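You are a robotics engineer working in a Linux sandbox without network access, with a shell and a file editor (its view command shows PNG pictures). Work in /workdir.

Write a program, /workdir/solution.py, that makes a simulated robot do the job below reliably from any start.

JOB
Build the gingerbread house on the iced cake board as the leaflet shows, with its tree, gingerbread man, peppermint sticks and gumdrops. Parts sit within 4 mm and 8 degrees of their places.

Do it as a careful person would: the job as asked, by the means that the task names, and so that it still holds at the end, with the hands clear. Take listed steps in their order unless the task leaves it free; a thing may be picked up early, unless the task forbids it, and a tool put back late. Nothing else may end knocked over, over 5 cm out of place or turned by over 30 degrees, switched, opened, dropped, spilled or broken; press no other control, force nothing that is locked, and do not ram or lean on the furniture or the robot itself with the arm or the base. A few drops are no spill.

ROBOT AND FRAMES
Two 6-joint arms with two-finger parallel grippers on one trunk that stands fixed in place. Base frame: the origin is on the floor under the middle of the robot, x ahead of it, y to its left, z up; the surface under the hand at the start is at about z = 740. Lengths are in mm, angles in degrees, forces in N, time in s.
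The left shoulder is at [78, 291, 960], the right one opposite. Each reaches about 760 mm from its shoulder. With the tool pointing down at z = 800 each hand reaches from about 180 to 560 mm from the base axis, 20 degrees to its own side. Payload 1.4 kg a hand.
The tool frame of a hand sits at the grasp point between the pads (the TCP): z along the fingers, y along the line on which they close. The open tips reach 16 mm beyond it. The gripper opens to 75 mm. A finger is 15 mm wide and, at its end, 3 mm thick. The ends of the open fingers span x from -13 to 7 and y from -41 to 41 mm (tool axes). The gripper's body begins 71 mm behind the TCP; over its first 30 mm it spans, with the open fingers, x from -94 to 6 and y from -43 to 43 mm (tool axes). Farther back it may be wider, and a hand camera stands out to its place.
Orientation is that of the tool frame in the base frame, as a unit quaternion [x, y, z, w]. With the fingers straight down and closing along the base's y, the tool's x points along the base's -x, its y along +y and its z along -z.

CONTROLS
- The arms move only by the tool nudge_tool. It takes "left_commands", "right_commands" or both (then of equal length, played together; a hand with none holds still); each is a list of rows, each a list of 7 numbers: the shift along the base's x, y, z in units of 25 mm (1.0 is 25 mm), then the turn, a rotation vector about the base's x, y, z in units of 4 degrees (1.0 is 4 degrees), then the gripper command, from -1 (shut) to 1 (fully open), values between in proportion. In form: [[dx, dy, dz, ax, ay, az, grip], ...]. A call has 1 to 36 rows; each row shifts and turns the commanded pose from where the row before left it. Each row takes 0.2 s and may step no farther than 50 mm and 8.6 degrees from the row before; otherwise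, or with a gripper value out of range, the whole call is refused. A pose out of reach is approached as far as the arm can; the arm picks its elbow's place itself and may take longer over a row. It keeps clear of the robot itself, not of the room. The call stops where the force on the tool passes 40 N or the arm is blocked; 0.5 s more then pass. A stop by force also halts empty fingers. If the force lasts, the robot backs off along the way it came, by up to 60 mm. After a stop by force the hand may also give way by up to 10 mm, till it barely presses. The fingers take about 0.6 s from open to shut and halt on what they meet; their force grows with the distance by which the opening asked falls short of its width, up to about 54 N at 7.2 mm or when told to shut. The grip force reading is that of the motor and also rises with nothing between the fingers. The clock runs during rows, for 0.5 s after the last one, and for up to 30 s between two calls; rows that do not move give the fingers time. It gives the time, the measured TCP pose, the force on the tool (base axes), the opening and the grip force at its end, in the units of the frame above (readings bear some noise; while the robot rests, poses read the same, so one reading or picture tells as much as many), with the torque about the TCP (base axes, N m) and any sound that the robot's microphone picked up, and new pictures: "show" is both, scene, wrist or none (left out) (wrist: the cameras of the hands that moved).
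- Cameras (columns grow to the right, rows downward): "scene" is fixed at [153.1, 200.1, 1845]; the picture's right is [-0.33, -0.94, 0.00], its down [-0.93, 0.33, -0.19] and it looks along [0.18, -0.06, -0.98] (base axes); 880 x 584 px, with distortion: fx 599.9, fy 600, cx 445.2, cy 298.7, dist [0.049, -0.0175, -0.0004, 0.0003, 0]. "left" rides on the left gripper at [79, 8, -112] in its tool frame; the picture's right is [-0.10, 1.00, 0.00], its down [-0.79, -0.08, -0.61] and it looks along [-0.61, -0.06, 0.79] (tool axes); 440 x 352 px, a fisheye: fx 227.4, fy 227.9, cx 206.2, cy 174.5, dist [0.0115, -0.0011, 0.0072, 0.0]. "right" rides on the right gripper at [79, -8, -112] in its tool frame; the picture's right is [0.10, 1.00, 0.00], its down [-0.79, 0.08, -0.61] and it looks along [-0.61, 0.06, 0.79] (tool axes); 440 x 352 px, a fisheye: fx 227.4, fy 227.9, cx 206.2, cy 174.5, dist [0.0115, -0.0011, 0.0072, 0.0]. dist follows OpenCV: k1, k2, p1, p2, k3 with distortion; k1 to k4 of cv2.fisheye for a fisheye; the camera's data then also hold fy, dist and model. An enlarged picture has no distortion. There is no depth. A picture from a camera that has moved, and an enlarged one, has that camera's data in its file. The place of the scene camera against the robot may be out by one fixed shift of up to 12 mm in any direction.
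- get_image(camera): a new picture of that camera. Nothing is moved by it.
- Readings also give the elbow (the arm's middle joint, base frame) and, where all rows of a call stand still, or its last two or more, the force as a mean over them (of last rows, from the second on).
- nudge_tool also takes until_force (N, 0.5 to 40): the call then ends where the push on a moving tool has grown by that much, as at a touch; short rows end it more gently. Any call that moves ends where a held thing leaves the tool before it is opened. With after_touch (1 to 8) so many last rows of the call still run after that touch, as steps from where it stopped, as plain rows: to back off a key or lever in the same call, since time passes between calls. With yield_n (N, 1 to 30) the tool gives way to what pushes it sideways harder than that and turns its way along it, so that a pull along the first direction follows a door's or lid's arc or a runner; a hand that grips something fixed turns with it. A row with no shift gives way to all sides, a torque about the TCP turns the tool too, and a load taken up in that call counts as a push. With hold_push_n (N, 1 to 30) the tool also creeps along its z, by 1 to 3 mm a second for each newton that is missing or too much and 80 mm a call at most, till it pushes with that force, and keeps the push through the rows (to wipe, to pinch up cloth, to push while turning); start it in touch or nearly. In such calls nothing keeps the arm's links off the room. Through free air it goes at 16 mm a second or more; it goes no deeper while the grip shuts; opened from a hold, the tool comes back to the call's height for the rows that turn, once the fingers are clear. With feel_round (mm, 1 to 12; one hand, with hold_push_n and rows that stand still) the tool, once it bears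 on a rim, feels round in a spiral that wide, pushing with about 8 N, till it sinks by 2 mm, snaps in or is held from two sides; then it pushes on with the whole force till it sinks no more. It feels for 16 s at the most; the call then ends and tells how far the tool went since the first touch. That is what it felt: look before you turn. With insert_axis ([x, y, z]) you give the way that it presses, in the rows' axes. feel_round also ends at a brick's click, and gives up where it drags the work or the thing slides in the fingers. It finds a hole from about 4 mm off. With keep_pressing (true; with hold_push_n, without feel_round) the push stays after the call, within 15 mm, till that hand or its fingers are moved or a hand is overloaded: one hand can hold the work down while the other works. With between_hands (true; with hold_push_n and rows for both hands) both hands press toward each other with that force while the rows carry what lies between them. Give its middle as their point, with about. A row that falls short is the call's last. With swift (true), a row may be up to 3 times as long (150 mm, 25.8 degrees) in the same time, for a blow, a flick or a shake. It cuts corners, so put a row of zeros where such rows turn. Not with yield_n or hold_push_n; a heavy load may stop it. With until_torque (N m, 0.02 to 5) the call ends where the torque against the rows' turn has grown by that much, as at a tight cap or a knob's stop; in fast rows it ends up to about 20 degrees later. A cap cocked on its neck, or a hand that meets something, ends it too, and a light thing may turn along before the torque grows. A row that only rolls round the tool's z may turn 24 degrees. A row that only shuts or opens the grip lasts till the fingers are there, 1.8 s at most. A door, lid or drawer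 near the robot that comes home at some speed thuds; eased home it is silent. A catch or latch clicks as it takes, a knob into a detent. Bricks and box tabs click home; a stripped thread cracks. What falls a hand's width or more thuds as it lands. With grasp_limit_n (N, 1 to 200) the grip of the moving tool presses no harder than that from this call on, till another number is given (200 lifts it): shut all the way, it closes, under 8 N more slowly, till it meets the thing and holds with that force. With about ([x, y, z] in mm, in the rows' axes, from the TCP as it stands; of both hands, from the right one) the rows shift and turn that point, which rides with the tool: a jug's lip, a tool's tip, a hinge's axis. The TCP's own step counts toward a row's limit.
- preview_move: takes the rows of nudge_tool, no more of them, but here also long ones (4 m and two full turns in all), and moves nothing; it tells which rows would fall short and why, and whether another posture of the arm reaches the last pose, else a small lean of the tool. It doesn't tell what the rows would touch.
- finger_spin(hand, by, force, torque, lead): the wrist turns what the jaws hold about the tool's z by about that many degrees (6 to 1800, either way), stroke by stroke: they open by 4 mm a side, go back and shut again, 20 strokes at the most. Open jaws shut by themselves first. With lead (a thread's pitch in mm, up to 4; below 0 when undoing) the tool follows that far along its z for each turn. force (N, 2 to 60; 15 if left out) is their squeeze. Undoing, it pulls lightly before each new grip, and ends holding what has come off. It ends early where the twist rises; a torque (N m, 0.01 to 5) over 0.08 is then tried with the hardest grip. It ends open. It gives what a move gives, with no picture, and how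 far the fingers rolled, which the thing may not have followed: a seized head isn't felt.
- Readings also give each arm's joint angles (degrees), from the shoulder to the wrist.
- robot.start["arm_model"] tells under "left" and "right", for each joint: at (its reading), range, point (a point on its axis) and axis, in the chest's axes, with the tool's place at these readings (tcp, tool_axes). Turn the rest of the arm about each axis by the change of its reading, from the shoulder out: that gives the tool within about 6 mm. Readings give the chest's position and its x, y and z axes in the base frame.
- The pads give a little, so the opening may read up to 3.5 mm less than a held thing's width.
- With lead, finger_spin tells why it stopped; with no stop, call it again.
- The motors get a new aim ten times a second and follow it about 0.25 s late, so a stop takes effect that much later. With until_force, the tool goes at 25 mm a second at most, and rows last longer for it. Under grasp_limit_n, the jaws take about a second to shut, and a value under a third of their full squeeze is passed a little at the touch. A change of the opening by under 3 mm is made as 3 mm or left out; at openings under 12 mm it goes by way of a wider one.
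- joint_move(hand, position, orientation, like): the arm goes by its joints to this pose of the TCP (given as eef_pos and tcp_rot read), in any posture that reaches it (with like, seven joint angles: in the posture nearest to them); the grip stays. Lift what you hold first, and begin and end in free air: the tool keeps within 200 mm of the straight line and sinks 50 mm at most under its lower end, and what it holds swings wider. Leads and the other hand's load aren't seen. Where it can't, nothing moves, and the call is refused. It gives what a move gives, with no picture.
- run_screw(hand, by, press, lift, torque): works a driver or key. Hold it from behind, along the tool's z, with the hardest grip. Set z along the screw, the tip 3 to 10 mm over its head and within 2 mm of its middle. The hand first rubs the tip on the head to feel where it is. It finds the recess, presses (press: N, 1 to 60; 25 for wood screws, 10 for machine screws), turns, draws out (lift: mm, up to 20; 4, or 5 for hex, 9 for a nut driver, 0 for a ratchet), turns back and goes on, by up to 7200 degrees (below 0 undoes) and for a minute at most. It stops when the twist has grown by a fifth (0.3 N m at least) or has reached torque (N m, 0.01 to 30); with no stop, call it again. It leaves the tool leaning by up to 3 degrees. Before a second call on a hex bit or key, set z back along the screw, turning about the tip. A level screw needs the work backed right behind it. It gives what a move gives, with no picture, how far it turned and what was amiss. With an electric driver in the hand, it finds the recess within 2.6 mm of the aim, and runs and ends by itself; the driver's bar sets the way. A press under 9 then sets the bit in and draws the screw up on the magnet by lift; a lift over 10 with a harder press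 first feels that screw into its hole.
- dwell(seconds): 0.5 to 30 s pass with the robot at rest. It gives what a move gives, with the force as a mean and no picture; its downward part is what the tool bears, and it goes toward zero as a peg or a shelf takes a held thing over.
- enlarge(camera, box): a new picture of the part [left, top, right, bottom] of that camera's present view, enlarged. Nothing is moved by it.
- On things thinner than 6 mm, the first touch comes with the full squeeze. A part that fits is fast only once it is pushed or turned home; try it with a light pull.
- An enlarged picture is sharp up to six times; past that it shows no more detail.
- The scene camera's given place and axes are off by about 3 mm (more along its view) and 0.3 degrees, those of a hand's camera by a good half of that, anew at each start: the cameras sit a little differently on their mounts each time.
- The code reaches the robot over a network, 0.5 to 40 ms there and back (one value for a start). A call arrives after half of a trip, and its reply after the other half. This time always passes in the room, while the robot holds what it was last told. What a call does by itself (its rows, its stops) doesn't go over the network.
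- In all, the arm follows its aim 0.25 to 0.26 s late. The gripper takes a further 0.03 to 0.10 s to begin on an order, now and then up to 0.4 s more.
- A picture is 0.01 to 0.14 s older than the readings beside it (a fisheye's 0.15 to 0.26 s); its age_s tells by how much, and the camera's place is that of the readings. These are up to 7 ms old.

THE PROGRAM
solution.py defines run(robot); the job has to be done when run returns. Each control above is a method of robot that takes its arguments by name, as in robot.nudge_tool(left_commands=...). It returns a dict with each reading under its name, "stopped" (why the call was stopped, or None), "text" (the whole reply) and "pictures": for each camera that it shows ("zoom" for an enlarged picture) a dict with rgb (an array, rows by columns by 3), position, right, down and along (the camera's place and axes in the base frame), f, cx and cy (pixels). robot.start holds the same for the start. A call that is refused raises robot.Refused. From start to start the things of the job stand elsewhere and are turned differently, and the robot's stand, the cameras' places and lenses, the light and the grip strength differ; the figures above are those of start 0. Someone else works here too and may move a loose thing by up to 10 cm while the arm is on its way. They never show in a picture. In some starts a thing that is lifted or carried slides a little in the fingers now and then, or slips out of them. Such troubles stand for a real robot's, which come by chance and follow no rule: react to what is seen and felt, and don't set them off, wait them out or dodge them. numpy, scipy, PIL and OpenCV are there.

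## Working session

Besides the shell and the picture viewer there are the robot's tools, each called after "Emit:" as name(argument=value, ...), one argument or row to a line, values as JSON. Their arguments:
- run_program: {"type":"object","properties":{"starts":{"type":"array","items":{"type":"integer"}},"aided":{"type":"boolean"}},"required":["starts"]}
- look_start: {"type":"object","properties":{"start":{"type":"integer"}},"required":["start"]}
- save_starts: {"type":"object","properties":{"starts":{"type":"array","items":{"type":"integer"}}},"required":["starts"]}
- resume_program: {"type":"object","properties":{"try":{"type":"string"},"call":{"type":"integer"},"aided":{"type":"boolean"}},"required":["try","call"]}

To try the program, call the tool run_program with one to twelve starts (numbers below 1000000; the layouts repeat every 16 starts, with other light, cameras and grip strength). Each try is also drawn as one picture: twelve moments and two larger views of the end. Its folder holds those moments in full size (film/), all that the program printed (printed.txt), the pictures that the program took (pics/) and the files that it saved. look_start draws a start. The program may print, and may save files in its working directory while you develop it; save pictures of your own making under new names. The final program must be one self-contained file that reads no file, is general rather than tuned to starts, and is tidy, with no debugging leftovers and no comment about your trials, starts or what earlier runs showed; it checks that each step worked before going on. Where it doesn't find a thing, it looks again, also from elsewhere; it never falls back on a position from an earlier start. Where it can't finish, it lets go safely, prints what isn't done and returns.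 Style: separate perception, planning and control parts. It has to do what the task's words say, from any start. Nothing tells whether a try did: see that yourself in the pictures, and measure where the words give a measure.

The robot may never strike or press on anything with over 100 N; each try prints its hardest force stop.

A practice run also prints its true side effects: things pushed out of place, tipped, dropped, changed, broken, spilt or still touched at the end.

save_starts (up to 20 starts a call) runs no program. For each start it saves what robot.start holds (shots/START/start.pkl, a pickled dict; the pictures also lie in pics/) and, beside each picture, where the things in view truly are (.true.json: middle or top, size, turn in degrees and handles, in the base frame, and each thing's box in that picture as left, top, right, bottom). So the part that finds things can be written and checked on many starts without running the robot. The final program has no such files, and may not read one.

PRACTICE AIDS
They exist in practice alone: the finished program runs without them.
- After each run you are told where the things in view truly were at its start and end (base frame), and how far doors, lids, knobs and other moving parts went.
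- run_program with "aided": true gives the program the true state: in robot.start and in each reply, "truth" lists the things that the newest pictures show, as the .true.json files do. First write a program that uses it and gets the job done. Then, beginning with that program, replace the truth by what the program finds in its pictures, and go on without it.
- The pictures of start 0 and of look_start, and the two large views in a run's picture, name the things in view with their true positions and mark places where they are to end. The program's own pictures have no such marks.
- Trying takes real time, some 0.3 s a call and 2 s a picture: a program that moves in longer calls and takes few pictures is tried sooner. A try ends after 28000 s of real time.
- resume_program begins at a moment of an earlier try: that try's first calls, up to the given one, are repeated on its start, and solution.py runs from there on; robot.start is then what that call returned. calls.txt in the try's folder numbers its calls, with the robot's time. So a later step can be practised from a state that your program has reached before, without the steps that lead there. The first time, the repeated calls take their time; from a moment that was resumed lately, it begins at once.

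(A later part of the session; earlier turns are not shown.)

```bash
cd /workdir/dev; cat src/l_handle.py
```

```text
from k_moves import *

# ======================================================================================
# Control: taking a part and setting it in its place
# ======================================================================================

SQUEEZE = {"door": 5, "red gumdrop": 5, "green gumdrop": 5, "yellow gumdrop": 5}
USUAL_SQUEEZE = 16
PRESS, SEATED = 1.0, 2.5
# How closely (mm) a part is lined up before it goes past a catch, and the shifts tried when it is caught all the same.
LINED_UP, USUALLY_LINED_UP = {"roof": 0.7, "window gable": 1.1, "doorway gable": 1.1, "upper tree half": 1.1}, 1.6
SHIFTS = 0, 0, 1.2, -1.2, 0.6, -0.6, 2.2, -2.2
PINCHES = np.linspace(0.905, 0.985, 5)


class Lost(Trouble):
    """A thing is not where it was thought to be."""

    def __init__(self, thing):
        super().__init__(f"lost sight of the {thing.name}")
        self.thing = thing


def corners(thing):
    """The corners of a thing's box, in its own frame."""
    points = thing.mesh.triangles.reshape(-1, 3)
    return np.array(list(product(*zip(points.min(axis=0), points.max(axis=0)))))


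def spread_in_hand(arm, mm, degrees):
    """How far a held part may have slid, in its own axes: along the pads, and round the line between them."""
    closing = np.abs(arm.held.local[1, :3])
    return np.r_[np.hypot(mm * (1 - closing ** 2), 0.5), np.hypot(degrees * closing, 1.0)]


def hover_height(scene, arm, T, direction, least, without=()):
    """The least height over a tool pose at which the arm has room to settle."""
    space, load = Space(scene, arm, without, other_postures=[]), load_of(arm)
    heights, rooms = least + np.arange(0, 45, 4.0), []
    for posture in arm.linkage.posture(raised(T, heights, direction)):
        reached = within_limits(arm, posture, 0.4)
        way = np.linspace(posture, arm.run_up(posture, -direction), 4) if reached else None
        rooms.append(space.clearance(way, max(arm.gap, arm.opening), load).min() if reached else -FAR)
    return heights[np.argmax(np.minimum(rooms, 3.0))]


def standoff(scene, arm, T, direction, heights, room=10.0):
    """A posture at the first of these heights over a tool pose that has room; else drawn back from it."""
    drawn_back = arm.linkage.nearest(T, arm.posture) - np.radians([[0, a + 0.09 * heights[0], 0, 0, 0, 0] for a in (2, 5, 9)])
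    postures = arm.linkage.posture(raised(T, [*heights, heights[0] + 20], direction))
    postures = np.vstack([postures[within_limits(arm, postures, 0.4)], drawn_back])
    rooms = Space(scene, arm, other_postures=[]).clearance(postures, max(arm.gap, arm.opening), load_of(arm))
    return postures[np.argmax(np.minimum(rooms, room))]


def look_at_loose(scene, arm, part, mm, degrees, least):
    """Corrects where the hand is against a part that it is to take; at least this share of the outline has to show."""
    root = part.chain()[-1]
    around = apply(part.world, corners(part))
    view = arm.close_up(np.vstack([around + (30, 30, 0), around - (30, 30, 0)]))
    family, before, started = scene.family(root), root.local, arm.tool.local
    if mm > 8 and root.name == "chimney":
        scene.seek(root, [scene.snapshot(arm, view)], before[:2, 3] + [(-25,), (25,)], count=3)
    free = {arm.tool: HAND_SPREAD * (1.6 if mm > 8 else 1), root: standing(mm, degrees)}
    fit = best_fit([view], family, scene.near(part.position), free, 0.65 * (mm > 3))
    log("  look", part.name, fit.support(family), fit.support([part]), "hand", pose_twist(inverse(started) @ arm.tool.local)[:3], "thing", pose_twist(inverse(before) @ root.local)[:2], round(yaw_of(inverse(before) @ root.local), 1))
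    show(fit, [view])  # DEV
    if fit.support(family)[1] < least:
        root.local, arm.tool.local = before, started
        raise Lost(root)
    arm.adopt_tool_pose()


def hover_over(scene, transfer, least):
    """Brings the open hand to rest just over its grip on a part, looking on the way; gives the height."""
    arm, part = transfer.arm, transfer.part
    arm.opening = transfer.grasp.width + PICK_MARGIN
    for heights, mm, degrees in (((100, 85, 70), 12, 8), ((45, 35), 5, 3)):
        travel(scene, arm, standoff(scene, arm, transfer.pick_pose(), Z, heights))
        look_at_loose(scene, arm, part, mm, degrees, least)
        if not within_limits(arm, arm.linkage.posture(transfer.pick_pose()), 0.2):
            raise Trouble(f"the {part.name} is out of this grip's reach")
    height = hover_height(scene, arm, transfer.pick_pose(), Z, 10)
    for tries in range(5):
        arm.close_in(shift(z=height) @ transfer.pick_pose(), -Z)
        look_at_loose(scene, arm, part, 2, 1.5, least)
        miss = pose_twist(inverse(shift(z=height) @ transfer.pick_pose()) @ arm.tool.world)
        log("  hover", height, miss[:3], np.degrees(miss[3:]))
        if abs(miss[1]) < 2 + 0.4 * tries and np.linalg.norm(miss[:3]) < 4 + tries and np.linalg.norm(miss[3:]) < 0.04 + 0.01 * tries:
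            return height
    raise Trouble(f"the hand does not come to rest over the {part.name}")


def pick(scene, transfer, least):
    """Takes a part; a look in which less than this share of the outline shows means that it has been moved."""
    arm, part, grasp = transfer.arm, transfer.part, transfer.grasp
    height = hover_over(scene, transfer, least)
    arm.creep(shift(z=height) @ transfer.pick_pose(), transfer.pick_pose())
    look_at_loose(scene, arm, part, 1, 1, 0.6 * least)
    miss = pose_twist(inverse(transfer.pick_pose()) @ arm.tool.world)[:3]
    log("  down", miss)
    if np.linalg.norm(miss) > 5:
        raise Lost(part.chain()[-1])
    arm.grip(0, grasp_limit_n=SQUEEZE.get(part.name, USUAL_SQUEEZE))
    log("  gripped", arm.gap, arm.squeeze)
    if abs(arm.gap - grasp.width + 1) > 3.5:
        arm.grip(grasp.width + PICK_MARGIN)
        raise Lost(part.chain()[-1])
    slide = (inverse(transfer.pick_pose()) @ arm.tool.world)[:3, 3] * (1, 0, 1)
    part.parent, part.local, arm.held = arm.tool, shift(*-slide) @ inverse(grasp.local), part
    if part.name == "roof":
        pinch(part, PINCHES.mean())
    draw_out(arm, part.world[:3, 2], 14, LIFT_OUT, part.local[:3, 3])
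    log("  lifted", arm.gap, arm.squeeze)
    view = arm.close_up(apply(part.world, corners(part)))
    fit = best_fit([view], [part], scene.near(part.position), {part: spread_in_hand(arm, 2, 3)})
    log("  in hand", fit.support([part]), degrees_of(inverse(fit.start[0]) @ part.local))
    show(fit, [view])  # DEV


def draw_out(arm, direction, carefully, in_all, point=(0, 0, 0)):
    """Moves the hand straight out of a tight place: first by creeping, and then freely."""
    start = arm.tool.world
    arm.creep(start, shift(*(carefully * direction)) @ start, point)
    arm.follow((arm.line(shift(*(in_all * direction)) @ start), 2 * FINE_PACE))


def pinch(part, share):
    """A roof's soft knob gives in the grip, and the whole roof then looks narrower along the line between the fingers."""
    closing = part.local[1, :3]
    part.mesh = SHAPES[part.name].moved(pose(np.eye(3) - (1 - share) * np.outer(closing, closing)))


def measure_pinch(part, views, watched, others, free):
    start, scores = [b.local for b in free], []
    for share in PINCHES:
        pinch(part, share)
        scores.append(Fit(views, watched, others, free, (16, *NARROW)).closeness(part))
        for body, local in zip(free, start):
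            body.local = local
    weights = np.maximum(np.array(scores) - 0.75 * max(scores), 0) + 1e-9
    log("  pinch", np.array(scores) * 100, np.average(PINCHES, weights=weights) * 100)
    pinch(part, np.average(PINCHES, weights=weights))


def look_at_board(scene, arms, part, spread, bases=(), pinched=False):
    """Corrects, from one or both hands' cameras, where they, a part and those it is to rest on are against the board."""
    around = apply(part.world, corners(part))
    under = np.c_[around[:, :2], np.full(8, BOARD_TOP)]
    views = [arm.close_up(np.vstack([around, under + (45, 45, 0), under - (45, 45, 0)])) for arm in arms]
    free = {part: spread, scene.board: standing(1.0, 0.3), **{arm.tool: HAND_SPREAD for arm in arms},
            **{base: (0.5, 0.5, 0.1, 0.3, 0.1, 0.3) for base in bases}}
    built = [b for b in scene.family(scene.board) if b is not part]
    if pinched:
        measure_pinch(part, views, [part, *built], scene.near(part.position), free)
    fit = best_fit(views, [part, *built], scene.near(part.position), free, 0.6)
    log("  board", [(fit.support(built, a.camera), fit.support([part], a.camera)) for a in arms], "part", degrees_of(inverse(fit.start[0]) @ part.local), "hands", [gap_between(s, a.tool.local) for s, a in zip(fit.start[2:], arms)])
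    show(fit, views)  # DEV
    for arm in arms:
        arm.adopt_tool_pose()
    return fit


class Setting:
    """Brings a held part over its place, with the other hand watching, and lowers it into its seat."""

    def __init__(self, scene, transfer):
        self.scene, self.transfer, self.arm, self.part = scene, transfer, transfer.arm, transfer.part
        self.eyes, self.entry = [self.arm], transfer.step.entry
        self.bases = [b for b in scene.family(scene.board) if b.name in transfer.step.bases]
        self.aside, self.trial = np.zeros((2, 2))
        self.up = self.seat()[:3, 2]

    def seat(self):
        return self.scene.board.world @ shift(*self.aside) @ self.transfer.place @ shift(*self.trial)

    def follow_bases(self):
        """Shifts the seat by as much as the tops of the parts that it fits into are off their places."""
        tops = [apply(b.local, top) - apply(self.scene.places[b], top) for b in self.bases for top in [0.8 * corners(b)[-1] * Z]]
        self.aside = np.mean(tops or [np.zeros(3)], axis=0)[:2]

    def tool_at(self, height):
        return self.seat() @ shift(z=height) @ inverse(self.part.local)

    def miss(self):
        """How far the part's lower corners are from their seat, in the seat's axes."""
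        low = corners(self.part)[::2] if self.part.name not in ROUND else np.zeros((1, 3))
        return apply(inverse(self.seat()) @ self.part.world, low) - low

    def look(self, mm, degrees, pinched=False):
        if self.arm.gap < self.transfer.grasp.width - 4.5:
            raise Trouble(f"the {self.part.name} has slipped out")
        look_at_board(self.scene, self.eyes, self.part, spread_in_hand(self.arm, mm, degrees), self.bases, pinched)
        self.follow_bases()

    def approach(self):
        scene, arm, watcher = self.scene, self.arm, self.scene.other(self.arm)
        travel(scene, arm, standoff(scene, arm, self.tool_at(0), self.up, self.entry + np.array([30, 22, 14])), -self.up)
        ends = [arm.posture, arm.linkage.nearest(self.tool_at(0), arm.posture)]
        points, normals, _ = surface(self.part.mesh, 12.0)
        with scene.supposing(self.part, None, self.seat() @ shift(z=self.entry)):
            T = self.part.world
            postures = watching_postures(scene, watcher, apply(T, points), normals @ T[:3, :3].T, other_postures=ends)
        self.eyes = [arm, watcher] if travel_to_any(scene, watcher, postures) else [arm]
        self.look(4, 4, self.part.name == "roof")

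    def note(self, *what):  # DEV
        log(*what, degrees_of(inverse(self.seat()) @ self.part.world), "TRUE", true_place(self.part, self.transfer), "aside", self.aside)

    def hover(self):
        """Comes to rest over the seat, closely enough for the rest to be made up on the way down."""
        height = hover_height(self.scene, self.arm, self.tool_at(0), self.up, self.entry + 11)
        for tries in range(6):
            self.arm.close_in(self.tool_at(height), -self.up)
            self.look(1, 1)
            miss = pose_twist(inverse(self.seat()) @ self.part.world)
            self.note("  hover", height)  # DEV
            askew = miss[3:5] if self.part.name in ROUND else miss[3:]
            if np.linalg.norm(miss[:2]) < 2.2 + 0.3 * tries and np.degrees(np.abs(askew).max()) < 0.8 + 0.3 * tries:
                return
        raise Trouble(f"the {self.part.name} does not come to rest over its place")

    def descend(self, height, stall=STALL):
        """Lowers the part to a height over its seat, and looks; tells whether the hand got there."""
        now, arrived = self.miss()[:, 2].mean(), True
        if now > height + 1:
            arrived = self.arm.creep(self.tool_at(now), self.tool_at(height), self.part.local[:3, 3], stall)
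            self.look(1, 1.5)
            self.note("  moved", height, arrived)  # DEV
        return arrived

    def rise(self, height):
        """Lifts the part straight off what holds it up."""
        start, by = self.arm.tool.world, max(height - self.miss()[:, 2].min(), 4)
        self.arm.creep(start, shift(*(by * self.up)) @ start, self.part.local[:3, 3], 2 * STALL)
        self.look(2, 5)
        self.note("  risen")  # DEV

    def sink(self, catch):
        """Lowers the part, pressing lightly; tells whether all its lower corners have come past the catch."""
        for depth in (catch - 5, catch - 7):
            arrived = self.descend(max(depth, -PRESS), SOFT_STALL)
            heights = self.miss()[:, 2]
            if heights.max() < max(catch - 3, SEATED):
                return True
            if np.ptp(heights) > 3.5 or (not arrived and heights.max() < catch + 2):
                break
        return False

    def get_past(self, catch, axis):
        """Lines the part up just over a catch and takes it past; if it is caught, tries a little to either side."""
        within, shifts = LINED_UP.get(self.part.name, USUALLY_LINED_UP), list(SHIFTS)
        for tries in range(12):
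            self.trial[axis] = shifts[0]
            if catch == self.entry:
                self.hover()
            else:
                self.descend(catch + 12)
            self.descend(catch + 4.5)
            miss = np.abs(self.miss()[:, :2]).max(axis=0)
            if miss[axis] < within + 0.15 * tries and miss[1 - axis] < 2.2 + 0.15 * tries:
                if self.sink(catch):
                    return
                log("  JAM", self.trial, self.miss()[:, 2])
                shifts = shifts[1:] + shifts[:1]
            self.rise(catch + (5 if catch == self.entry else 16))
        raise Trouble(f"the {self.part.name} does not go into its place")

    def push_home(self):
        for stall in (SOFT_STALL, STALL, 1.5 * STALL):
            self.descend(-PRESS, stall)
            if self.miss()[:, 2].max() < SEATED:
                return
        raise Trouble(f"the {self.part.name} does not go all the way down")

    def release(self):
        scene, arm, part = self.scene, self.arm, self.part
        arm.grip(self.transfer.grasp.width + PLACE_MARGIN)
        part.attach(scene.board)
        arm.held, part.mesh, scene.places[part] = None, SHAPES[part.name], self.transfer.place
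        draw_out(arm, self.up, 24, 45, (0, 0, 10))
        look_at_board(scene, self.eyes, part, (2, 2, 2, 3, 3, 3))
        log("  SET", part.name, degrees_of(inverse(self.transfer.place) @ part.local), "TRUE", true_place(part, self.transfer))

    def carry_out(self):
        self.approach()
        for catch, axis in self.transfer.step.catches:
            self.get_past(catch, axis)
        self.push_home()
        self.release()


def back_off(scene, arm):
    """Lifts a hand straight up, as far as it readily goes."""
    postures = np.array(arm.line(shift(z=60) @ arm.tool.world))
    reached = np.cumprod(within_limits(arm, postures, 0.2)) > 0
    if reached.any():
        arm.follow((postures[reached], CAREFUL_PACE))


def build(scene, steps):
    """Does one of the steps, and gives it."""
    for least in (0.5, 0.5, 0.45, 0.4, 0.35, 0.3):
        plan = plan_group(scene, steps)
        if not plan:
            raise Trouble(f"the {steps[0].name} is out of reach")
        transfer = plan[0]
        log("PLAN", transfer.part.name, transfer.arm.hand, round(transfer.cost, 1), transfer.lean, transfer.grasp.local[:3, 2:].T)
        try:
            pick(scene, transfer, least)
        except Lost as lost:
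            log("LOST", lost)
            back_off(scene, transfer.arm)
            search(scene, lost.thing)
            continue
        except Trouble as trouble:
            log("TROUBLE", trouble)
            if transfer.arm.held:
                raise
            scene.failed.add((transfer.part, transfer.arm, transfer.grasp))
            back_off(scene, transfer.arm)
            continue
        Setting(scene, transfer).carry_out()
        return transfer.step
    raise Trouble(f"the {steps[0].name} cannot be taken")


def run(robot):
    scene = Scene([Arm(robot, hand) for hand in ("left", "right")])
    survey(scene)
    for steps in leaflet():
        while steps:
            steps.remove(build(scene, steps))
    for arm in scene.arms:
        travel(scene, arm, PARKED)
    log("DONE", true_all(scene))
```

```bash
cd /workdir/dev; cat src/a_geometry.py src/b_kit.py src/c_hand.py
```

```text
from contextlib import contextmanager
from copy import copy
from functools import lru_cache
from itertools import product

import cv2
import numpy as np
from scipy.optimize import least_squares, nnls
from scipy.spatial import ConvexHull, cKDTree
from scipy.spatial.transform import Rotation

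# ======================================================================================
# Geometry: poses (4 x 4, mm) and meshes
# ======================================================================================

X, Y, Z = np.eye(3)


def unit(v):
    v = np.asarray(v, float)
    return v / np.maximum(np.linalg.norm(v, axis=-1, keepdims=True), 1e-12)


def rot_exp(w):
    return cv2.Rodrigues(np.asarray(w, float))[0]


def rot_log(R):
    return Rotation.from_matrix(R[:3, :3]).as_rotvec()


def pose(R=np.eye(3), p=(0, 0, 0)):
    T = np.eye(4)
    T[:3, :3], T[:3, 3] = R, p
    return T


def shift(x=0.0, y=0.0, z=0.0):
    return pose(p=(x, y, z))


def turn(axis, degrees):
    return pose(rot_exp(axis * np.radians(degrees)))


def inverse(T):
    return pose(T[:3, :3].T, -T[:3, :3].T @ T[:3, 3])


def apply(T, points):
    return np.asarray(points, float) @ T[:3, :3].T + T[:3, 3]


def twist_pose(v):
    return pose(rot_exp(v[3:]), v[:3])


def pose_twist(T):
    return np.r_[T[:3, 3], rot_log(T)]


def blend(A, B, share):
    return A @ twist_pose(share * pose_twist(inverse(A) @ B))


def gap_between(A, B):
    """Distance (mm) and angle (degrees) between two poses."""
    return np.linalg.norm(A[:3, 3] - B[:3, 3]), np.degrees(np.linalg.norm(rot_log(inverse(A) @ B)))


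def yaw_of(T):
    return np.degrees(np.arctan2(T[1, 0], T[0, 0]))


def triangulate(outline):
    """Ear clipping of a counter-clockwise outline; gives triples of indices."""
    def left_of(a, b, c):
        return (b[0] - a[0]) * (c[1] - a[1]) - (b[1] - a[1]) * (c[0] - a[0])

    rest, triples = list(range(len(outline))), []
    while len(rest) > 3:
        for k in range(len(rest)):
            ear = rest[k - 2], rest[k - 1], rest[k]
            a, b, c = (outline[i] for i in ear)
            inside = (min(left_of(a, b, outline[i]), left_of(b, c, outline[i]), left_of(c, a, outline[i])) > -1e-9
                      for i in rest if i not in ear)
            if left_of(a, b, c) > 1e-9 and not any(inside):
                break
        triples.append(ear)
        rest.remove(ear[1])
    return triples + [tuple(rest)]


class Mesh:
    """Closed surfaces as outward triangles with a material each, and their convex edges."""

    def __init__(self, triangles, material, edges=None):
        self.triangles = np.asarray(triangles, float)
        self.material = np.broadcast_to(material, len(self.triangles))
        a, b, c = self.triangles.transpose(1, 0, 2)
        self.normals = unit(np.cross(b - a, c - a))
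        self.ends, self.sides, self.edge_material = edges or self._convex_edges()

    def _convex_edges(self):
        normals = self.normals
        keys = [[tuple(p) for p in triangle] for triangle in np.round(self.triangles, 3) + 0.0]
        owner = {(k[j - 1], k[j]): i for i, k in enumerate(keys) for j in range(3)}
        found = [((a, b), (normals[i], normals[owner[b, a]]), self.material[i]) for (a, b), i in owner.items()
                 if a < b and (b, a) in owner and np.cross(normals[i], normals[owner[b, a]]) @ unit(np.subtract(b, a)) > 0.01]
        return tuple(np.array(column) for column in zip(*found))

    def moved(self, T):
        return Mesh(apply(T, self.triangles), self.material,
                    (apply(T, self.ends), self.sides @ T[:3, :3].T, self.edge_material))

    def __add__(self, other):
        def both(name):
            return np.concatenate([getattr(self, name), getattr(other, name)])
        return Mesh(both("triangles"), both("material"), (both("ends"), both("sides"), both("edge_material")))


@lru_cache(maxsize=None)
def surface(mesh, spacing):
    """Points about so far apart on a mesh's faces, with the normal and the material at each."""
    points, faces = [], []
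    for i, (a, b, c) in enumerate(mesh.triangles):
        n = int(max(np.linalg.norm(e) for e in (b - a, c - b, a - c)) / (0.7 * spacing)) + 1
        u, v = np.nonzero(np.add.outer(np.arange(n + 1), np.arange(n + 1)) <= n)
        points.append(a + np.outer(u, b - a) / n + np.outer(v, c - a) / n)
        faces.append(np.full(len(u), i))
    points, faces = np.concatenate(points), np.concatenate(faces)
    _, kept = np.unique(np.c_[np.round(points / spacing), np.round(mesh.normals[faces])], axis=0, return_index=True)
    return points[kept], mesh.normals[faces[kept]], mesh.material[faces[kept]]


def joined(meshes):
    return sum(meshes[1:], meshes[0])


def prism(outline, low, high, material):
    """An outline in x and y, drawn out along z."""
    outline = np.asarray(outline, float)
    if cv2.contourArea(outline.astype(np.float32), oriented=True) < 0:
        outline = outline[::-1]
    under, over = (np.c_[outline, np.full(len(outline), z)] for z in (low, high))
    triangles = []
    for a, b, c in triangulate(outline):
        triangles += [over[[a, b, c]], under[[c, b, a]]]
    for i in range(len(outline)):
        triangles += [[under[i - 1], under[i], over[i]], [under[i - 1], over[i], over[i - 1]]]
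    return Mesh(triangles, material)


def plate(outline, thickness, material):
    """An outline in x and z, drawn out evenly along y."""
    return prism(outline, -thickness / 2, thickness / 2, material).moved(turn(X, 90))


def block(low, high, material):
    corners = [(low[0], low[1]), (high[0], low[1]), (high[0], high[1]), (low[0], high[1])]
    return prism(corners, low[2], high[2], material)


def loft(levels, material):
    """A solid through rectangles (z, x0, x1, y0, y1), from the lowest up."""
    rings = [np.array([(x0, y0, z), (x1, y0, z), (x1, y1, z), (x0, y1, z)], float) for z, x0, x1, y0, y1 in levels]
    quads = [rings[0][::-1], rings[-1]] + [np.array([a[i - 1], a[i], b[i], b[i - 1]])
                                           for a, b in zip(rings, rings[1:]) for i in range(4)]
    return Mesh([quad[half] for quad in quads for half in ([0, 1, 2], [0, 2, 3])], material)


def lathe(profile, material, sides=16):
    """A closed counter-clockwise profile of (radius, z), turned about z."""
    angles = np.arange(sides) * 2 * np.pi / sides
    rings = [np.c_[r * np.cos(angles), r * np.sin(angles), np.full(sides, z)] for r, z in profile]
    triangles = np.array([t for k in range(len(rings)) for i in range(sides) for t in (
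        [rings[k - 1][i - 1], rings[k - 1][i], rings[k][i]], [rings[k - 1][i - 1], rings[k][i], rings[k][i - 1]])])
    area = np.linalg.norm(np.cross(triangles[:, 1] - triangles[:, 0], triangles[:, 2] - triangles[:, 0]), axis=1)
    return Mesh(triangles[area > 1e-6], material)


def mirrored(half):
    """A whole outline from its half with x >= 0."""
    return list(half) + [(-x, z) for x, z in half[::-1] if x > 1e-6]


def arc(x, z, radius, first, last, count):
    return [(x + radius * np.cos(a), z + radius * np.sin(a)) for a in np.radians(np.linspace(first, last, count))]
from a_geometry import *

# ======================================================================================
# The kit: colours, shapes, and the places that the leaflet gives the parts
# ======================================================================================

TABLE, ICING, BLUE, BROWN, TEAL, RED, GREEN, YELLOW, ORANGE, WOOD, CANDY, SNOW, HAND, PIPING, UNSURE = range(15)
# Colours as ln(red / green) and ln(green / blue), less those of the table; only the hand and piping count by brightness.
CHROMA = np.array([(0, 0, 0), (-0.03, -0.08, 0), (-0.24, -0.27, 0), (0.40, 0.29, 0), (-0.38, -0.22, 0),
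                   (0.93, -0.06, 0), (-0.66, 0.5, 0), (0.13, 0.88, 0), (0.66, 0.76, 0), (0.12, 0.12, 0),
                   (0.25, -0.13, 0), (-0.03, -0.08, 0), (-0.07, -0.16, -1.1), (0.1, 0, 0.7), (0, 0, 0)])
TRACKED = ~np.isin(np.arange(len(CHROMA)), (TABLE, UNSURE))
DARK_LEVEL = 5.0
LEAST_STEP, LEAST_COARSE_STEP = 0.15, 0.07
EDGE_NOISE, FINEST_DETAIL, BLUR = 2.0, 0.3, 1.2
FISHEYE_RADIUS = 235

TABLE_Z = 740.0
BOARD_THICKNESS = 10.0
COOKIE = 6.0

# Places on the board, from the middle of its top; the house's front faces -y.
HOUSE = np.array([-28.65, 22.35])
WALL_SPACING, GABLE_SPACING = 86.7, 96.4
DOOR_PLACE, MAN_PLACE, TREE_PLACE = (-49.85, -49.15), (-101.15, -74.35), (90.15, 42.55)
SOCKETS = (-56.85, -89.45), (1.55, -89.45)
RINGS = {RED: (47.95, -74.35), GREEN: (81.15, -74.35), YELLOW: (114.35, -74.35)}
BEAD_HEIGHT = 8.5
GABLE_PEAK, GABLE_EAVES = np.array([0.0, 107.0]), np.array([57.0, 62.8])
RACK_SLOTS, RACK_FLOOR = (-78, -26, 26, 78), 8.0


def bead(x, y, length, yaw):
    section = mirrored([(3.5, 0), (3.5, 3.5), (2.05, 6.75), (0, BEAD_HEIGHT)])
    return plate(section, length, BLUE).moved(shift(x, y) @ turn(Z, yaw + 90))


def board_pieces():
    """The icing on the board, piece by piece, and last the board itself."""
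    pair, beads = (-7, 7), []
    for x in HOUSE[0] + np.array([-0.5, 0.5]) * WALL_SPACING:
        beads += [(x + s, HOUSE[1], 80, 90) for s in pair] + [(x, HOUSE[1] + s, 9.9, 0) for s in (-66.5, 66.5)]
    x, y = DOOR_PLACE
    beads += [(x + s, y, 25.8, 90) for s in pair] + [(x, y - 19.1, 9.9, 0)]
    x, y = MAN_PLACE
    beads += [(x, y + s, 28, 0) for s in pair] + [(x + s, y, 9.9, 90) for s in (-21.1, 21.1)]
    x, y = TREE_PLACE
    beads += [(x + a, y + s, 17, 0) for a in (-16.7, 16.7) for s in pair] + [(x + s, y, 9.9, 90) for s in (-31.2, 31.2)]
    socket = lathe([(12, 0), (10.1, 12.2), (7.4, 12.2), (5.5, 10), (5.5, 0)], BLUE)
    pieces = [bead(*b) for b in beads] + [socket.moved(shift(*place)) for place in SOCKETS]
    pieces += [lathe([(15.6, 0), (15, 3.5), (12.6, 3.5), (11.6, 0)], colour, 20).moved(shift(*place))
               for colour, place in RINGS.items()]
    corners = [p for (sx, sy), a in zip(((1, 1), (-1, 1), (-1, -1), (1, -1)), (0, 90, 180, 270))
               for p in arc(121 * sx, 91 * sy, 14, a, a + 90, 4)]
    return pieces + [prism(corners, -BOARD_THICKNESS, 0, ICING)]


def gable_half():
    down = unit(GABLE_EAVES - GABLE_PEAK)
    up = np.array([-down[1], down[0]])
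    tab = [GABLE_PEAK + s * down + h * up for s, h in ((50.1, 0), (50.1, 6), (48.3, 10), (36.8, 10), (35, 6), (35, 0))]
    slot = [(37.8, 0), (39, 4), (39, 33.5), (47.6, 33.5), (47.6, 4), (48.8, 0)]
    return slot + [(57, 0), *map(tuple, [GABLE_EAVES, *tab, GABLE_PEAK])]


def dome(colour):
    return lathe([(0, 0), (10, 0), (9.3, 9.9), (7.5, 15.1), (4.8, 17.4), (0, 19)], colour)


def piping(line):
    """A thin white line on a face that looks along z."""
    ends = np.stack([line[:-1], line[1:]], axis=1)
    return Mesh(np.zeros((0, 3, 3)), PIPING, (ends, np.tile(Z, (len(ends), 2, 1)), np.full(len(ends), PIPING)))


def roof():
    slots = [(x, 48.2 * end + y) for end in (1, -1) for x, y in ((0, 4.3), (9.2, 4.3), (9.2, -4.3), (0, -4.3))]
    scallops = [piping(np.c_[np.array(arc(0, 0, 1, -78, 78, 7)) * (6.4, 9.1) + (x, y), np.full(7, COOKIE + 0.7)])
                for x, y in product((13.5, 27.5), (-52.6, -34.4, 34.4, 52.6))]
    half = joined([prism([(0, -66), (41, -66), (41, 66), (0, 66), *slots], 0, COOKIE, BROWN), *scallops,
                   block((-39, 61.5, COOKIE), (39, 66.1, COOKIE + 2.5), UNSURE)])
    return half + half.moved(turn(Z, 180)) + dome(ORANGE).moved(shift(z=COOKIE))


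def rack(half_width):
    rails = [block((3.6 - half_width, y + s - 3.5, RACK_FLOOR), (half_width - 3.6, y + s + 3.5, 17), TEAL)
             for y in RACK_SLOTS for s in (-7.4, 7.4)]
    return joined([block((-half_width, -95.9, 0), (half_width, 95.9, RACK_FLOOR), TEAL), *rails])


def make_shapes():
    """Every shape stands on its own z = 0; flat cookies lie in their x and z."""
    tree = [(26.6, 0), (26.6, 10.5), (30.7, 10.5), (16.6, 36.7), (23.6, 36.7), (12.6, 60.7), (17.6, 60.7), (9.3, 82)]
    halves = {
        "wall": [(62, 0), (62, 62), (53.5, 62), (52.4, 59.5), (52.4, 30.5), (44, 30.5), (44, 59.5), (42.9, 62)],
        "window gable": gable_half(),
        "doorway gable": arc(0, 35.8, 15.7, 75, 0, 6) + [(15.7, 0)] + gable_half(),
        "door": [(14.9, 0)] + arc(0, 35.1, 14.9, 0, 90, 5),
        "man": [(0, 16), (1.2, 0), (17.3, 0), (10, 24.4), (10, 27.8)] + arc(17.3, 33.2, 5.4, -90, 90, 5)
        + arc(0, 49.5, 10.1, -50, 90, 6),
        "lower tree half": tree + [(5.5, 82), (4.2, 79.1), (4.2, 40.7)],
        "upper tree half": [(4.2, 42.4), (4.2, 2.9), (5.5, 0)] + tree}
    shapes = {name: plate(mirrored(half), COOKIE, BROWN) for name, half in halves.items()}
    shapes["roof"] = roof()
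    shapes["chimney"] = plate(mirrored([(0, 11.8), (15.7, 0), (15.7, 43)]), 26.4, BROWN) \
        + block((-18, -15, 43), (18, 15, 47), SNOW)
    shapes["stick"] = lathe([(0, 0), (5, 0), (5, 62), (0, 62)], CANDY, 12)
    shapes["stick holder"] = block((-40, -20, 0), (40, 20, 16), WOOD)
    shapes.update({"red gumdrop": dome(RED), "green gumdrop": dome(GREEN), "yellow gumdrop": dome(YELLOW),
                   "wide rack": rack(69.8), "narrow rack": rack(35.7), "board": joined(board_pieces())})
    return shapes


SHAPES = make_shapes()
COOKIES = ("wall", "window gable", "doorway gable", "door", "man", "lower tree half", "upper tree half")
ROUND = ("stick", "red gumdrop", "green gumdrop", "yellow gumdrop")


class Step:
    """One part to set, with its equivalent poses on the board.

    The catches are the heights at which it can be caught on the way down, each with the axis (0 for its x, 1 for its y)
    along which it has little play there. The bases are the parts that it fits into.
    """

    def __init__(self, name, place, catches=((BEAD_HEIGHT, 1),), bases=()):
        self.name, self.catches, self.entry, self.bases = name, catches, catches[0][0], bases
        self.places = [place @ turn(Z, yaw) for yaw in range(0, 360, 20 if name in ROUND else 180)]


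def leaflet():
    """The steps in their order; those of one group may be done in any order."""
    house, slope = shift(*HOUSE), np.degrees(np.arctan2(*((GABLE_EAVES - GABLE_PEAK) * (1, -1))[::-1]))
    ridge, gables = house @ shift(z=GABLE_PEAK[1]), ("window gable", "doorway gable")
    return [[Step("wall", house @ shift(x=s * WALL_SPACING / 2) @ turn(Z, 90)) for s in (-1, 1)],
            [Step("door", shift(*DOOR_PLACE) @ turn(Z, 90))],
            *([Step(name, house @ shift(y=s * GABLE_SPACING / 2), ((62, 1), (30.5, 0)), ("wall",))]
              for name, s in zip(gables, (1, -1))),
            [Step("roof", ridge @ turn(Z, yaw) @ turn(Y, slope) @ shift(x=42.55), ((10, 1),), gables) for yaw in (0, 180)],
            [Step("lower tree half", shift(*TREE_PLACE))],
            [Step("chimney", ridge @ shift(z=COOKIE / np.cos(np.radians(slope)) - 11.8), ((9, 0),))],
            [Step("man", shift(*MAN_PLACE))],
            [Step("upper tree half", shift(*TREE_PLACE) @ turn(Z, 90), ((82, 1), (40.7, 0)), ("lower tree half",))],
            *([Step(name + " gumdrop", shift(*RINGS[colour]), ((3.5, 0),))]
              for name, colour in (("yellow", YELLOW), ("green", GREEN), ("red", RED))),
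            [Step("stick", shift(*place), ((12.2, 0),)) for place in SOCKETS]]
from b_kit import *

# ======================================================================================
# The hand's shape, in the tool frame
# ======================================================================================

# A finger, level by level: z, its least x, its thickness. Its front is flat.
FINGER_LEVELS = [(-62, -92, 24.4), (-53, -92, 23.9), (-35, -39, 16.7), (-23, -31, 11.4), (-11, -23.4, 6.9),
                 (1, -15.5, 4.9), (11.3, -6.3, 3.0), (13.3, -4.3, 2.5)]
FINGER_FRONT, FINGER_REACH, WIDEST = 6.2, 16.0, 75.0
FINGERS = {side: loft([(z, x, FINGER_FRONT, min(0, side * t), max(0, side * t)) for z, x, t in FINGER_LEVELS], HAND)
           for side in (1, -1)}
PALM = block((-97, -43, -96), (6, 43, -62), UNSURE) + block((-73, -29, -200), (-15, 29, -96), UNSURE)


def ball_row(first, last, radius):
    count = int(np.linalg.norm(np.subtract(last, first)) / (1.1 * radius)) + 2
    return np.c_[np.linspace(first, last, count), np.full(count, radius)]


# Balls (x, y, z, radius) that fill the hand; those of a finger are counted from its pad.
FINGER_BALLS = np.vstack([ball_row((back + r, r, z), (7 - r, r, z), r) for z, back, r in (
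    (14, -6, 2), (11, -8.5, 2), (7.5, -11.5, 2.2), (4, -14.5, 2.5), (0, -17.5, 2.8), (-5, -21, 3.2), (-11, -25, 3.8),
    (-18, -30, 5), (-27, -37, 7), (-39, -58, 9.5), (-54, -96, 13))])
PALM_BALLS = np.vstack([*(ball_row((-80, y, -79), (-11, y, -79), 19) for y in (-26, 0, 26)),
                        ball_row((-46, 0, -115), (-44, 0, -175), 34), (-84, 0, -97, 19),
                        ball_row((-15, 0, -125), (66, 0, -125), 13), (83, 0, -122, 24)])


def hand_balls(gap):
    pad = FINGER_BALLS + (0, gap / 2, 0, 0)
    return np.vstack([pad, pad * (1, -1, 1, 1), PALM_BALLS])
```

```bash
cd /workdir/dev; cat src/g_arm.py src/k_moves.py
```

```text
from f_kinematics import *

# ======================================================================================
# Control: one arm with its hand and camera
# ======================================================================================

ROW_MM, ROW_DEGREES, MOST_ROWS = 25.0, 4.0, 36
TRAVEL_PACE, CAREFUL_PACE, FINE_PACE = 34.0, 12.0, 4.0
# Friction and play leave a joint short of its aim by the same amount only if it always comes from the same side.
USUAL_SIDES = np.array([1, 1, 1, -1, 1, 1])
LEAST_BEND = np.radians(9)
RUN_UP = np.radians([0.9, 0.6, 1.2, 1.2, 1.8, 5.0])
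FRICTION, SLACK = np.radians([0.1, 0.4, 0.2, 0.55, 0.25, 0.2]), np.radians(0.15)
MOST_SAG = np.radians([1.5, 2.5, 4.0, 3.5, 2.5, 3.0])
CREEP_STEP, CREEP_GAIN, ARRIVED, CLOSE_ENOUGH = 3.0, 0.5, 0.6, 0.25
# A joint that has to turn faster than this (per mm of the way) cannot be kept from turning back.
BRISK = np.radians(0.06)
# How far the tool may fall behind its aim before it counts as held up; the arm presses with about 0.8 N for each mm.
STALL, SOFT_STALL = 4.5, 2.5
# In a yielding move the arm keeps its elbow steady, and so follows a line more closely.
STEADILY = {"yield_n": 30}


class Trouble(Exception):
    """A step did not go as planned."""


class Stopped(Trouble):
    """The robot stopped a move: the hand has met something, or has lost what it held."""


class FellShort(Trouble):
    """The robot ended a move at a pose that it cannot or will not reach."""


def pose_in(reading, hand):
    return pose(Rotation.from_quat(reading[hand + "_tcp_rot"]).as_matrix(), reading[hand + "_eef_pos"])


def camera_pose(picture):
    axes = np.array([picture["right"], picture["down"], picture["along"]]).T
    return pose(Rotation.from_matrix(axes).as_matrix(), picture["position"])


class Arm:
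    """One arm. Its true posture is the one read + bias; the one read is the one aimed at + sag - friction."""

    def __init__(self, robot, hand):
        self.robot, self.hand, self.linkage = robot, hand, Linkage(robot.start, hand)
        picture = robot.start["pictures"][hand]
        self.aim = pose_in(robot.start, hand)
        self.tool = Body(hand + " hand", self.aim, PALM)
        self.camera = Body(hand + " camera", inverse(self.aim) @ camera_pose(picture), parent=self.tool)
        self.fingers = [Body("finger", np.eye(4), FINGERS[side], self.tool) for side in (1, -1)]
        self.links = [Body("link", np.eye(4), block((-36, -36, -30), (36, 36, length + 20), UNSURE))
                      for length in self.linkage.lengths[:2]]
        self.parts = [self.tool, *self.fingers, *self.links]
        self.lens = View(picture, self.camera)
        self.offsets, self.bias, self.sag, self.sides = np.zeros((4, 6))
        self.opening, self.held = WIDEST, None
        self._note(robot.start)
        self.wanted = self.read

    def _note(self, reading):
        joints = np.radians(np.array(reading[self.hand + "_joint angles"])[Linkage.JOINTS])
        self.read = self.linkage.nearest(pose_in(reading, self.hand), joints)
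        self.gap, self.squeeze = reading[self.hand + "_finger_gap"], reading[self.hand + "_finger_force"]
        for side, finger in zip((1, -1), self.fingers):
            finger.local = shift(y=side * self.gap / 2)
        self.set_bias(self.bias)

    def set_bias(self, bias):
        self.bias = bias
        joints, self.tool.local = self.linkage.frames(self.posture)
        for link, first, last in zip(self.links, joints, joints[1:]):
            along = unit(last - first)
            across = unit(np.cross(Z, along))
            link.local = pose(np.c_[across, np.cross(along, across), along], first)

    def adopt_tool_pose(self):
        """Takes the tool's pose, as pictures have corrected it, for the true one."""
        self.set_bias(self.linkage.nearest(self.tool.local, self.posture) - self.read)

    @property
    def posture(self):
        return self.read + self.bias

    @property
    def aimed(self):
        return self.linkage.nearest(self.aim, self.read)

    @property
    def limits(self):
        limits = self.linkage.limits + self.offsets[:, None]
        limits[2, 0] = self.linkage.crook + LEAST_BEND + max(self.offsets[2], 0)
        return limits

    def _timed(self, postures, pace):
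        """Tool poses, one for each row, along the postures: about pace mm apart, closer at both ends."""
        fine = np.vstack([np.linspace(a, b, 16, endpoint=False) for a, b in zip(postures, postures[1:])] + [postures[-1:]])
        T = self.linkage.tool(fine)
        turns = Rotation.from_matrix(T[1:, :3, :3] @ T[:-1, :3, :3].transpose(0, 2, 1)).magnitude()
        steps = np.maximum(np.linalg.norm(np.diff(T[:, :3, 3], axis=0), axis=1), 270 * turns)
        way = np.r_[0, np.cumsum(steps + 1e-9)]
        count = int(np.ceil(way[-1] / pace + min(way[-1] / pace, 2.0)))
        speed = np.minimum(np.minimum(np.arange(count) + 1, count - np.arange(count)), 3)
        marks = np.cumsum(speed) / speed.sum() * way[-1]
        return list(self.linkage.tool(np.stack([np.interp(marks, way, joint) for joint in fine.T], axis=1)))

    def _send(self, poses, **options):
        for first in range(0, len(poses), MOST_ROWS):
            line = [self.aim, *poses[first:first + MOST_ROWS]]
            rows = [[*((b[:3, 3] - a[:3, 3]) / ROW_MM).tolist(),
                     *(np.degrees(rot_log(b @ inverse(a))) / ROW_DEGREES).tolist(), 2 * self.opening / WIDEST - 1]
                    for a, b in zip(line, line[1:])]
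            reply = self.robot.nudge_tool(**{self.hand + "_commands": rows}, **options)
            self._note(reply)
            self.aim = line[-1]
            if reply["stopped"] or "out of reach" in reply["text"]:
                log("INTERRUPTED", self.hand, reply["stopped"], [l for l in reply["text"].split("\n") if "reach" in l])
                self.aim, self.wanted = self.linkage.tool(self.read), self.read
                raise Stopped(reply["stopped"]) if reply["stopped"] else FellShort(f"the {self.hand} arm does not reach")

    def _aims(self, postures):
        """The aims for true postures: each joint is led by its friction, in the way that it turns next."""
        aims = []
        for posture in np.array(postures) - self.bias:
            self.sides = np.clip(self.sides + (posture - self.wanted) / SLACK, -1, 1)
            aims += [q - self.sag + FRICTION * self.sides for q in (self.wanted, posture)]
            self.wanted = posture
        low, high = self.linkage.limits.T + np.radians([[0.4], [-0.4]])
        low[2] = self.linkage.crook + 0.75 * LEAST_BEND
        return np.clip(aims, low, high)

    def follow(self, *legs, **options):
        """Each leg is (true postures, pace); the arm pauses at the end of each."""
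        poses, last = [], self.aimed
        for postures, pace in legs:
            aims = np.vstack([last, self._aims(postures)])
            poses += self._timed(aims, pace)
            poses, last = poses + poses[-1:], aims[-1]
        self._send(poses, **options)

    def line(self, last):
        """True postures along the straight line to a tool pose."""
        postures = [self.wanted + self.bias]
        first = self.linkage.tool(postures[0])
        for share in np.linspace(0, 1, int(gap_between(first, last)[0] / 10) + 2)[1:]:
            postures.append(self.linkage.nearest(blend(first, last, share), postures[-1]))
        return postures[1:]

    def _onward(self, track, point, step, sides, gain):
        """Turns of the joints, none against its side, that move a point of the tool by a step and towards its track."""
        T, slopes = self.linkage.slopes(self.posture)
        miss = pose_twist(inverse(T @ shift(*point)) @ track @ shift(*point))
        miss[:3] *= max(1 - CLOSE_ENOUGH / (np.linalg.norm(miss[:3]) + 1e-9), 0)
        slopes[:3] += np.cross(slopes[3:].T, point).T
        weights = np.repeat((1, 45), 3)[:, None]
        forward = np.r_[step @ T[:3, :3], 0, 0, 0]
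        plain = np.linalg.lstsq(weights * slopes, forward, rcond=None)[0]
        wish = weights[:, 0] * (forward + gain * miss * np.repeat((1, 0.5), 3))
        return sides * nnls(np.vstack([weights * slopes, 10 * np.eye(6)]) * sides, np.r_[wish, 10 * plain])[0]

    def creep(self, first, last, point=(0, 0, 0), stall=STALL):
        """Goes along the line between two true tool poses in short steps, keeping a point of the tool on its track.

        No joint turns back on the way, so that friction and play stay taken up. Tells whether the point arrived; it has
        not if it fell behind by stall.
        """
        start, way = apply(first, point), apply(last, point) - apply(first, point)
        heading, length = unit(way), np.linalg.norm(way)

        def progress(read):
            return (apply(self.linkage.tool(read + self.bias), point) - start) @ heading

        if progress(self.wanted) < progress(self.read):
            self.wanted = self.read
        rates = self.posture - self.linkage.nearest(shift(*-heading) @ self.tool.world, self.posture)
        sides = np.where(np.where(np.abs(rates) > BRISK, rates, self.sides) < 0, -1, 1)
        while (done := progress(self.read)) < length - ARRIVED:
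            behind, step = progress(self.wanted) - done, np.clip(length - done, 1.5, CREEP_STEP)
            if behind > stall:
                return False
            turns = self._onward(blend(first, last, done / length), point, step * heading, sides, CREEP_GAIN * (behind < 2))
            aims = np.array([self.aimed, self._aims([self.wanted + self.bias + turns])[-1]])
            self._send(self._timed(aims, 1.5 * CAREFUL_PACE), **STEADILY)
            miss = apply(self.tool.world, point) - start - progress(self.read) * heading  # DEV
            log("      creep", progress(self.read), progress(self.wanted) - progress(self.read), miss, np.degrees(turns))
            if progress(self.read) - done > 0.7 * step:
                self._take_stock()
        return True

    def _take_stock(self):
        """Notes how far the joints hang off their aims, now that nothing holds the tool up."""
        self.sag, self.wanted = self.read - self.aimed + FRICTION * self.sides, self.read

    def run_up(self, posture, heading=-Z):
        """The posture from which to come to rest at this one, ready to move on along the heading."""
        T = self.linkage.tool(posture)
        rates = (self.linkage.nearest(shift(*(32 * heading)) @ T, posture) - posture) / 4
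        sides = np.where(np.abs(rates) > np.radians(0.05), np.sign(rates), USUAL_SIDES)
        return posture - rates - RUN_UP * sides

    def settle(self, posture, heading=-Z, route=(), **options):
        """Comes to rest at a true posture in free air, by way of the route and a run-up."""
        legs = [([*route, self.run_up(posture, heading)], TRAVEL_PACE), ([posture], 2 * FINE_PACE)]
        self.follow(*legs, **options)
        self._take_stock()
        if np.any(np.abs(self.sag) > MOST_SAG):
            log("RESYNC", self.hand, np.degrees(self.sag))
            self.aim, self.sag = self.linkage.tool(self.read + FRICTION * self.sides), np.zeros(6)

    def close_in(self, T, heading):
        """Comes to rest at a true tool pose nearby."""
        self.settle(self.linkage.nearest(T, self.posture), heading, **STEADILY)

    def grip(self, opening, rows=3, **options):
        self.opening = float(opening)
        self._send([self.aim] * rows, **options)

    def picture(self, box=None):
        if box is None:
            return View(self.robot.get_image(camera=self.hand)["pictures"][self.hand], self.camera)
        return View(self.robot.enlarge(camera=self.hand, box=[int(v) for v in box])["pictures"]["zoom"], self.camera)

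    def close_up(self, points, margin=14, least=84):
        """An enlarged picture of the part of the view that holds these points of the world."""
        pixels = self.lens.pixels(apply(inverse(self.camera.world), points))
        pixels = pixels[np.isfinite(pixels[:, 0])]
        if not len(pixels):
            return self.picture()
        low, high = (np.clip(p, (50, 0), (370, 205)) for p in (pixels.min(axis=0) - margin, pixels.max(axis=0) + margin))
        half = np.clip((high - low) / 2, least / 2, 115)
        middle = np.clip((low + high) / 2, half, self.lens.size - half)
        return self.picture([*(middle - half), *(middle + half)])
from j_plan import *

# ======================================================================================
# Control: travelling, looking and surveying the table
# ======================================================================================

SURVEY = np.radians([(-22, -21, 108, 83, 90, 0), (-14, -4, 80, 83, 90, 0), (-5, -25, 100, 83, 90, 0),
                     (16, -4, 80, 83, 90, 0), (22, -21, 108, 83, 90, 0), (45, -25, 100, 83, 90, 0)])
SURVEY_BOXES = (45, 0, 225, 180), (195, 0, 375, 180)
PARKED = TUCKED + np.radians([-25, 0, 0, 0, 0, 0])
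ROUTE_MARGINS = 22, 12, 6, 0
SEARCH_HEIGHT, SEARCH_REACH = 880.0, 130.0
FINGERS_BOX = (96, 0, 316, 180)
HAND_SPREAD = np.repeat((2.5, 0.6), 3)
LOOSE = ("wide rack", "narrow rack", "roof", "roof", "chimney", "stick holder", "red gumdrop", "green gumdrop",
         "yellow gumdrop")


def go_by_route(scene, arm, posture, heading, margins):
    """Brings an arm to rest at a posture, with the first of the margins that leaves a way; tells whether it got there."""
    space, gap = Space(scene, arm), max(arm.gap, arm.opening)
    if space.apart(posture[None], gap)[0] < 12:
        return False
    routes = (space.route(arm.posture, arm.run_up(posture, heading), gap, load_of(arm), margin) for margin in margins)
    stops = next((stops for stops in routes if stops is not None), None)
    if stops is None:
        return False
    arm.set_bias(arm.offsets)
    try:
        arm.settle(posture, heading, stops)
    except FellShort:
        return False
    return True


def travel(scene, arm, posture, heading=-Z):
    """Brings an arm to rest at a posture, round everything; the other arm makes way if it has to."""
    other = scene.other(arm)
    if go_by_route(scene, arm, posture, heading, ROUTE_MARGINS[:2]):
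        return
    if not other.held and np.abs(other.posture - PARKED).max() > 0.2:
        go_by_route(scene, other, PARKED, -Z, ROUTE_MARGINS)
    if not go_by_route(scene, arm, posture, heading, ROUTE_MARGINS):
        raise Trouble(f"there is no way for the {arm.hand} arm")


def travel_to_any(scene, arm, postures):
    """Goes to the first of the postures to which there is an easy way; tells whether there was one."""
    return any(np.abs(posture - arm.posture).max() < 1e-6 or go_by_route(scene, arm, posture, -Z, ROUTE_MARGINS[:1])
               for posture in postures)


def sweep(scene, arm):
    """Enlarged pictures of an arm's side of the table, and whole ones of its middle, each with the posture read."""
    tiles, wide = [], []
    for posture in SURVEY:
        travel(scene, arm, posture)
        tiles += [(arm.read, arm.picture(box)) for box in SURVEY_BOXES]
        if posture[0] > np.radians(10):
            wide.append((arm.read, arm.picture()))
    return tiles, wide


def snapshots_of(scene, arm, shots):
    """The pictures of a sweep, placed by the joint offsets as they are known now."""
    now, snapshots = arm.tool.local, []
    for read, view in shots:
        arm.tool.local = arm.linkage.tool(read + arm.offsets)
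        snapshots.append(Snapshot(view, scene.tints.get(arm, 0), [scene.mount, arm.tool, *arm.fingers]))
    arm.tool.local = now
    return snapshots


def sight_board(scene, arm, view):
    """Corrects the tool's pose by a picture of the board, without trusting it much; tells whether that worked."""
    board, tool = scene.board, arm.tool.local
    fit = Fit([view], [board], arm.parts, {arm.tool: (15, 15, 15, 4, 4, 4)}, (24, 18, 12, 9, 7, 5, 3))
    if fit.support([board])[1] < 0.72:
        known, arm.tool.local = board.local, tool
        scene.seek(board, [scene.snapshot(arm, view)], known[:2, 3] + [(-80, -80), (80, 80)], (15, 4))
        arm.tool.local = known @ inverse(board.local) @ scene.seen_from @ inverse(arm.camera.local)
        board.local = known
        fit = Fit([view], [board], arm.parts, {arm.tool: (15, 15, 15, 4, 4, 4)}, (9, 5, 3))
    log("board", arm.hand, fit.support([board]), gap_between(tool, arm.tool.local))
    return fit.support([board])[1] > 0.72 and fit.support([board])[0] > 100


def calibrate(scene):
    """Each hand looks at the board from many postures; the same pictures tell where its camera sits."""
    calibration, placed = Calibration(scene.arms, scene.board), []
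    for arm in scene.arms:
        travel(scene, scene.other(arm), PARKED)
        postures, _ = viewpoints(arm, scene.board.position, (240, 300, 360, 410), range(45, 90, 10), range(-40, 41, 20))
        views = []
        for posture in spread_out(postures[Space(scene, arm).clearance(postures, arm.gap) > 35], 8):
            if travel_to_any(scene, arm, [posture]):
                view = arm.picture(FINGERS_BOX)
                if sight_board(scene, arm, view):
                    views.append(view)
                    placed.append(view.fixed(scene.board))
                    calibration.add(arm)
                    calibration.solve()
        if len(views) < 4:
            raise Trouble(f"the {arm.hand} camera does not see the board")
        before = arm.camera.local  # DEV
        Fit(views, arm.fingers, arm.parts, {arm.camera: (1.5, 1.5, 1.5, 0.05, 0.05, 0.05)}, (10, 5, 3))
        log("hand-eye", pose_twist(inverse(before) @ arm.camera.local)[:3], "miss", calibration.solve(), np.degrees(arm.offsets))
    calibration.solve()
    scene.place_mount(placed)


def search(scene, thing):
    """Looks for a thing on the table: round where it was thought to be, from several sides, and then everywhere."""
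    last, known = thing.local, [b for b in scene.things if thing not in b.chain()]
    spots = [np.array(spot) for spot in product((230, 420, 600), range(-440, 561, 200))]
    spots = [last[:2, 3]] * 3 + sorted(filter(scene.on_table, spots), key=lambda spot: np.linalg.norm(spot - last[:2, 3]))
    snapshots = []
    for spot in spots:
        area = np.clip(spot + [(-SEARCH_REACH,), (SEARCH_REACH,)], *WORK_AREA)
        cells = np.array([(x, y, TABLE_Z + 10) for x in np.linspace(*area[:, 0], 9) for y in np.linspace(*area[:, 1], 9)])
        unseen = 0.3 ** sum((s.sample(cells[None])[1][0] for s in snapshots), np.zeros(len(cells)))
        thing.local = shift(z=-200) @ last
        for arm in sorted(scene.arms, key=lambda a: (bool(a.held), np.linalg.norm(a.linkage.base[:2] - spot))):
            if travel_to_any(scene, arm, watching_postures(scene, arm, cells, np.outer(unseen, Z), SEARCH_HEIGHT)):
                snapshots.append(scene.snapshot(arm, arm.close_up(cells), known))
                if scene.seek(thing, snapshots, area, (4, 1)) > LEAST_SHARE:
                    return
                break
    thing.local = shift(z=-200) @ last
    raise Trouble(f"the {thing.name} is not to be found")


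def survey(scene):
    """Finds the board, calibrates the arms on it, and finds all other things."""
    tiles, sightings = {}, []
    for arm in scene.arms:
        travel(scene, scene.other(arm), PARKED)
        tiles[arm], wide = sweep(scene, arm)
        scene.tints[arm] = table_tint(snapshots_of(scene, arm, tiles[arm]))
        for snapshot in snapshots_of(scene, arm, wide):
            share = scene.seek(scene.board, [snapshot], np.array([(230, -200), (680, 260)]), (15, 4), 3)
            sightings.append((share, scene.board.local))
    scene.board.local = max(sightings, key=lambda sighting: sighting[0])[1]
    calibrate(scene)
    snapshots = [s for arm in scene.arms for s in snapshots_of(scene, arm, tiles[arm])]
    scene.table = table_outline(snapshots)
    found, doubtful = scene.board, []
    for name in LOOSE:
        for snapshot in snapshots:
            snapshot.cover(scene.family(found))
        found = scene.add(name)
        if scene.seek(found, snapshots) < LEAST_SHARE:
            found.local = shift(z=-200) @ found.local
            doubtful.append(found)
    for thing in doubtful:
        search(scene, thing)
    scene.unseen = []
    scene.note_far_edge()
```

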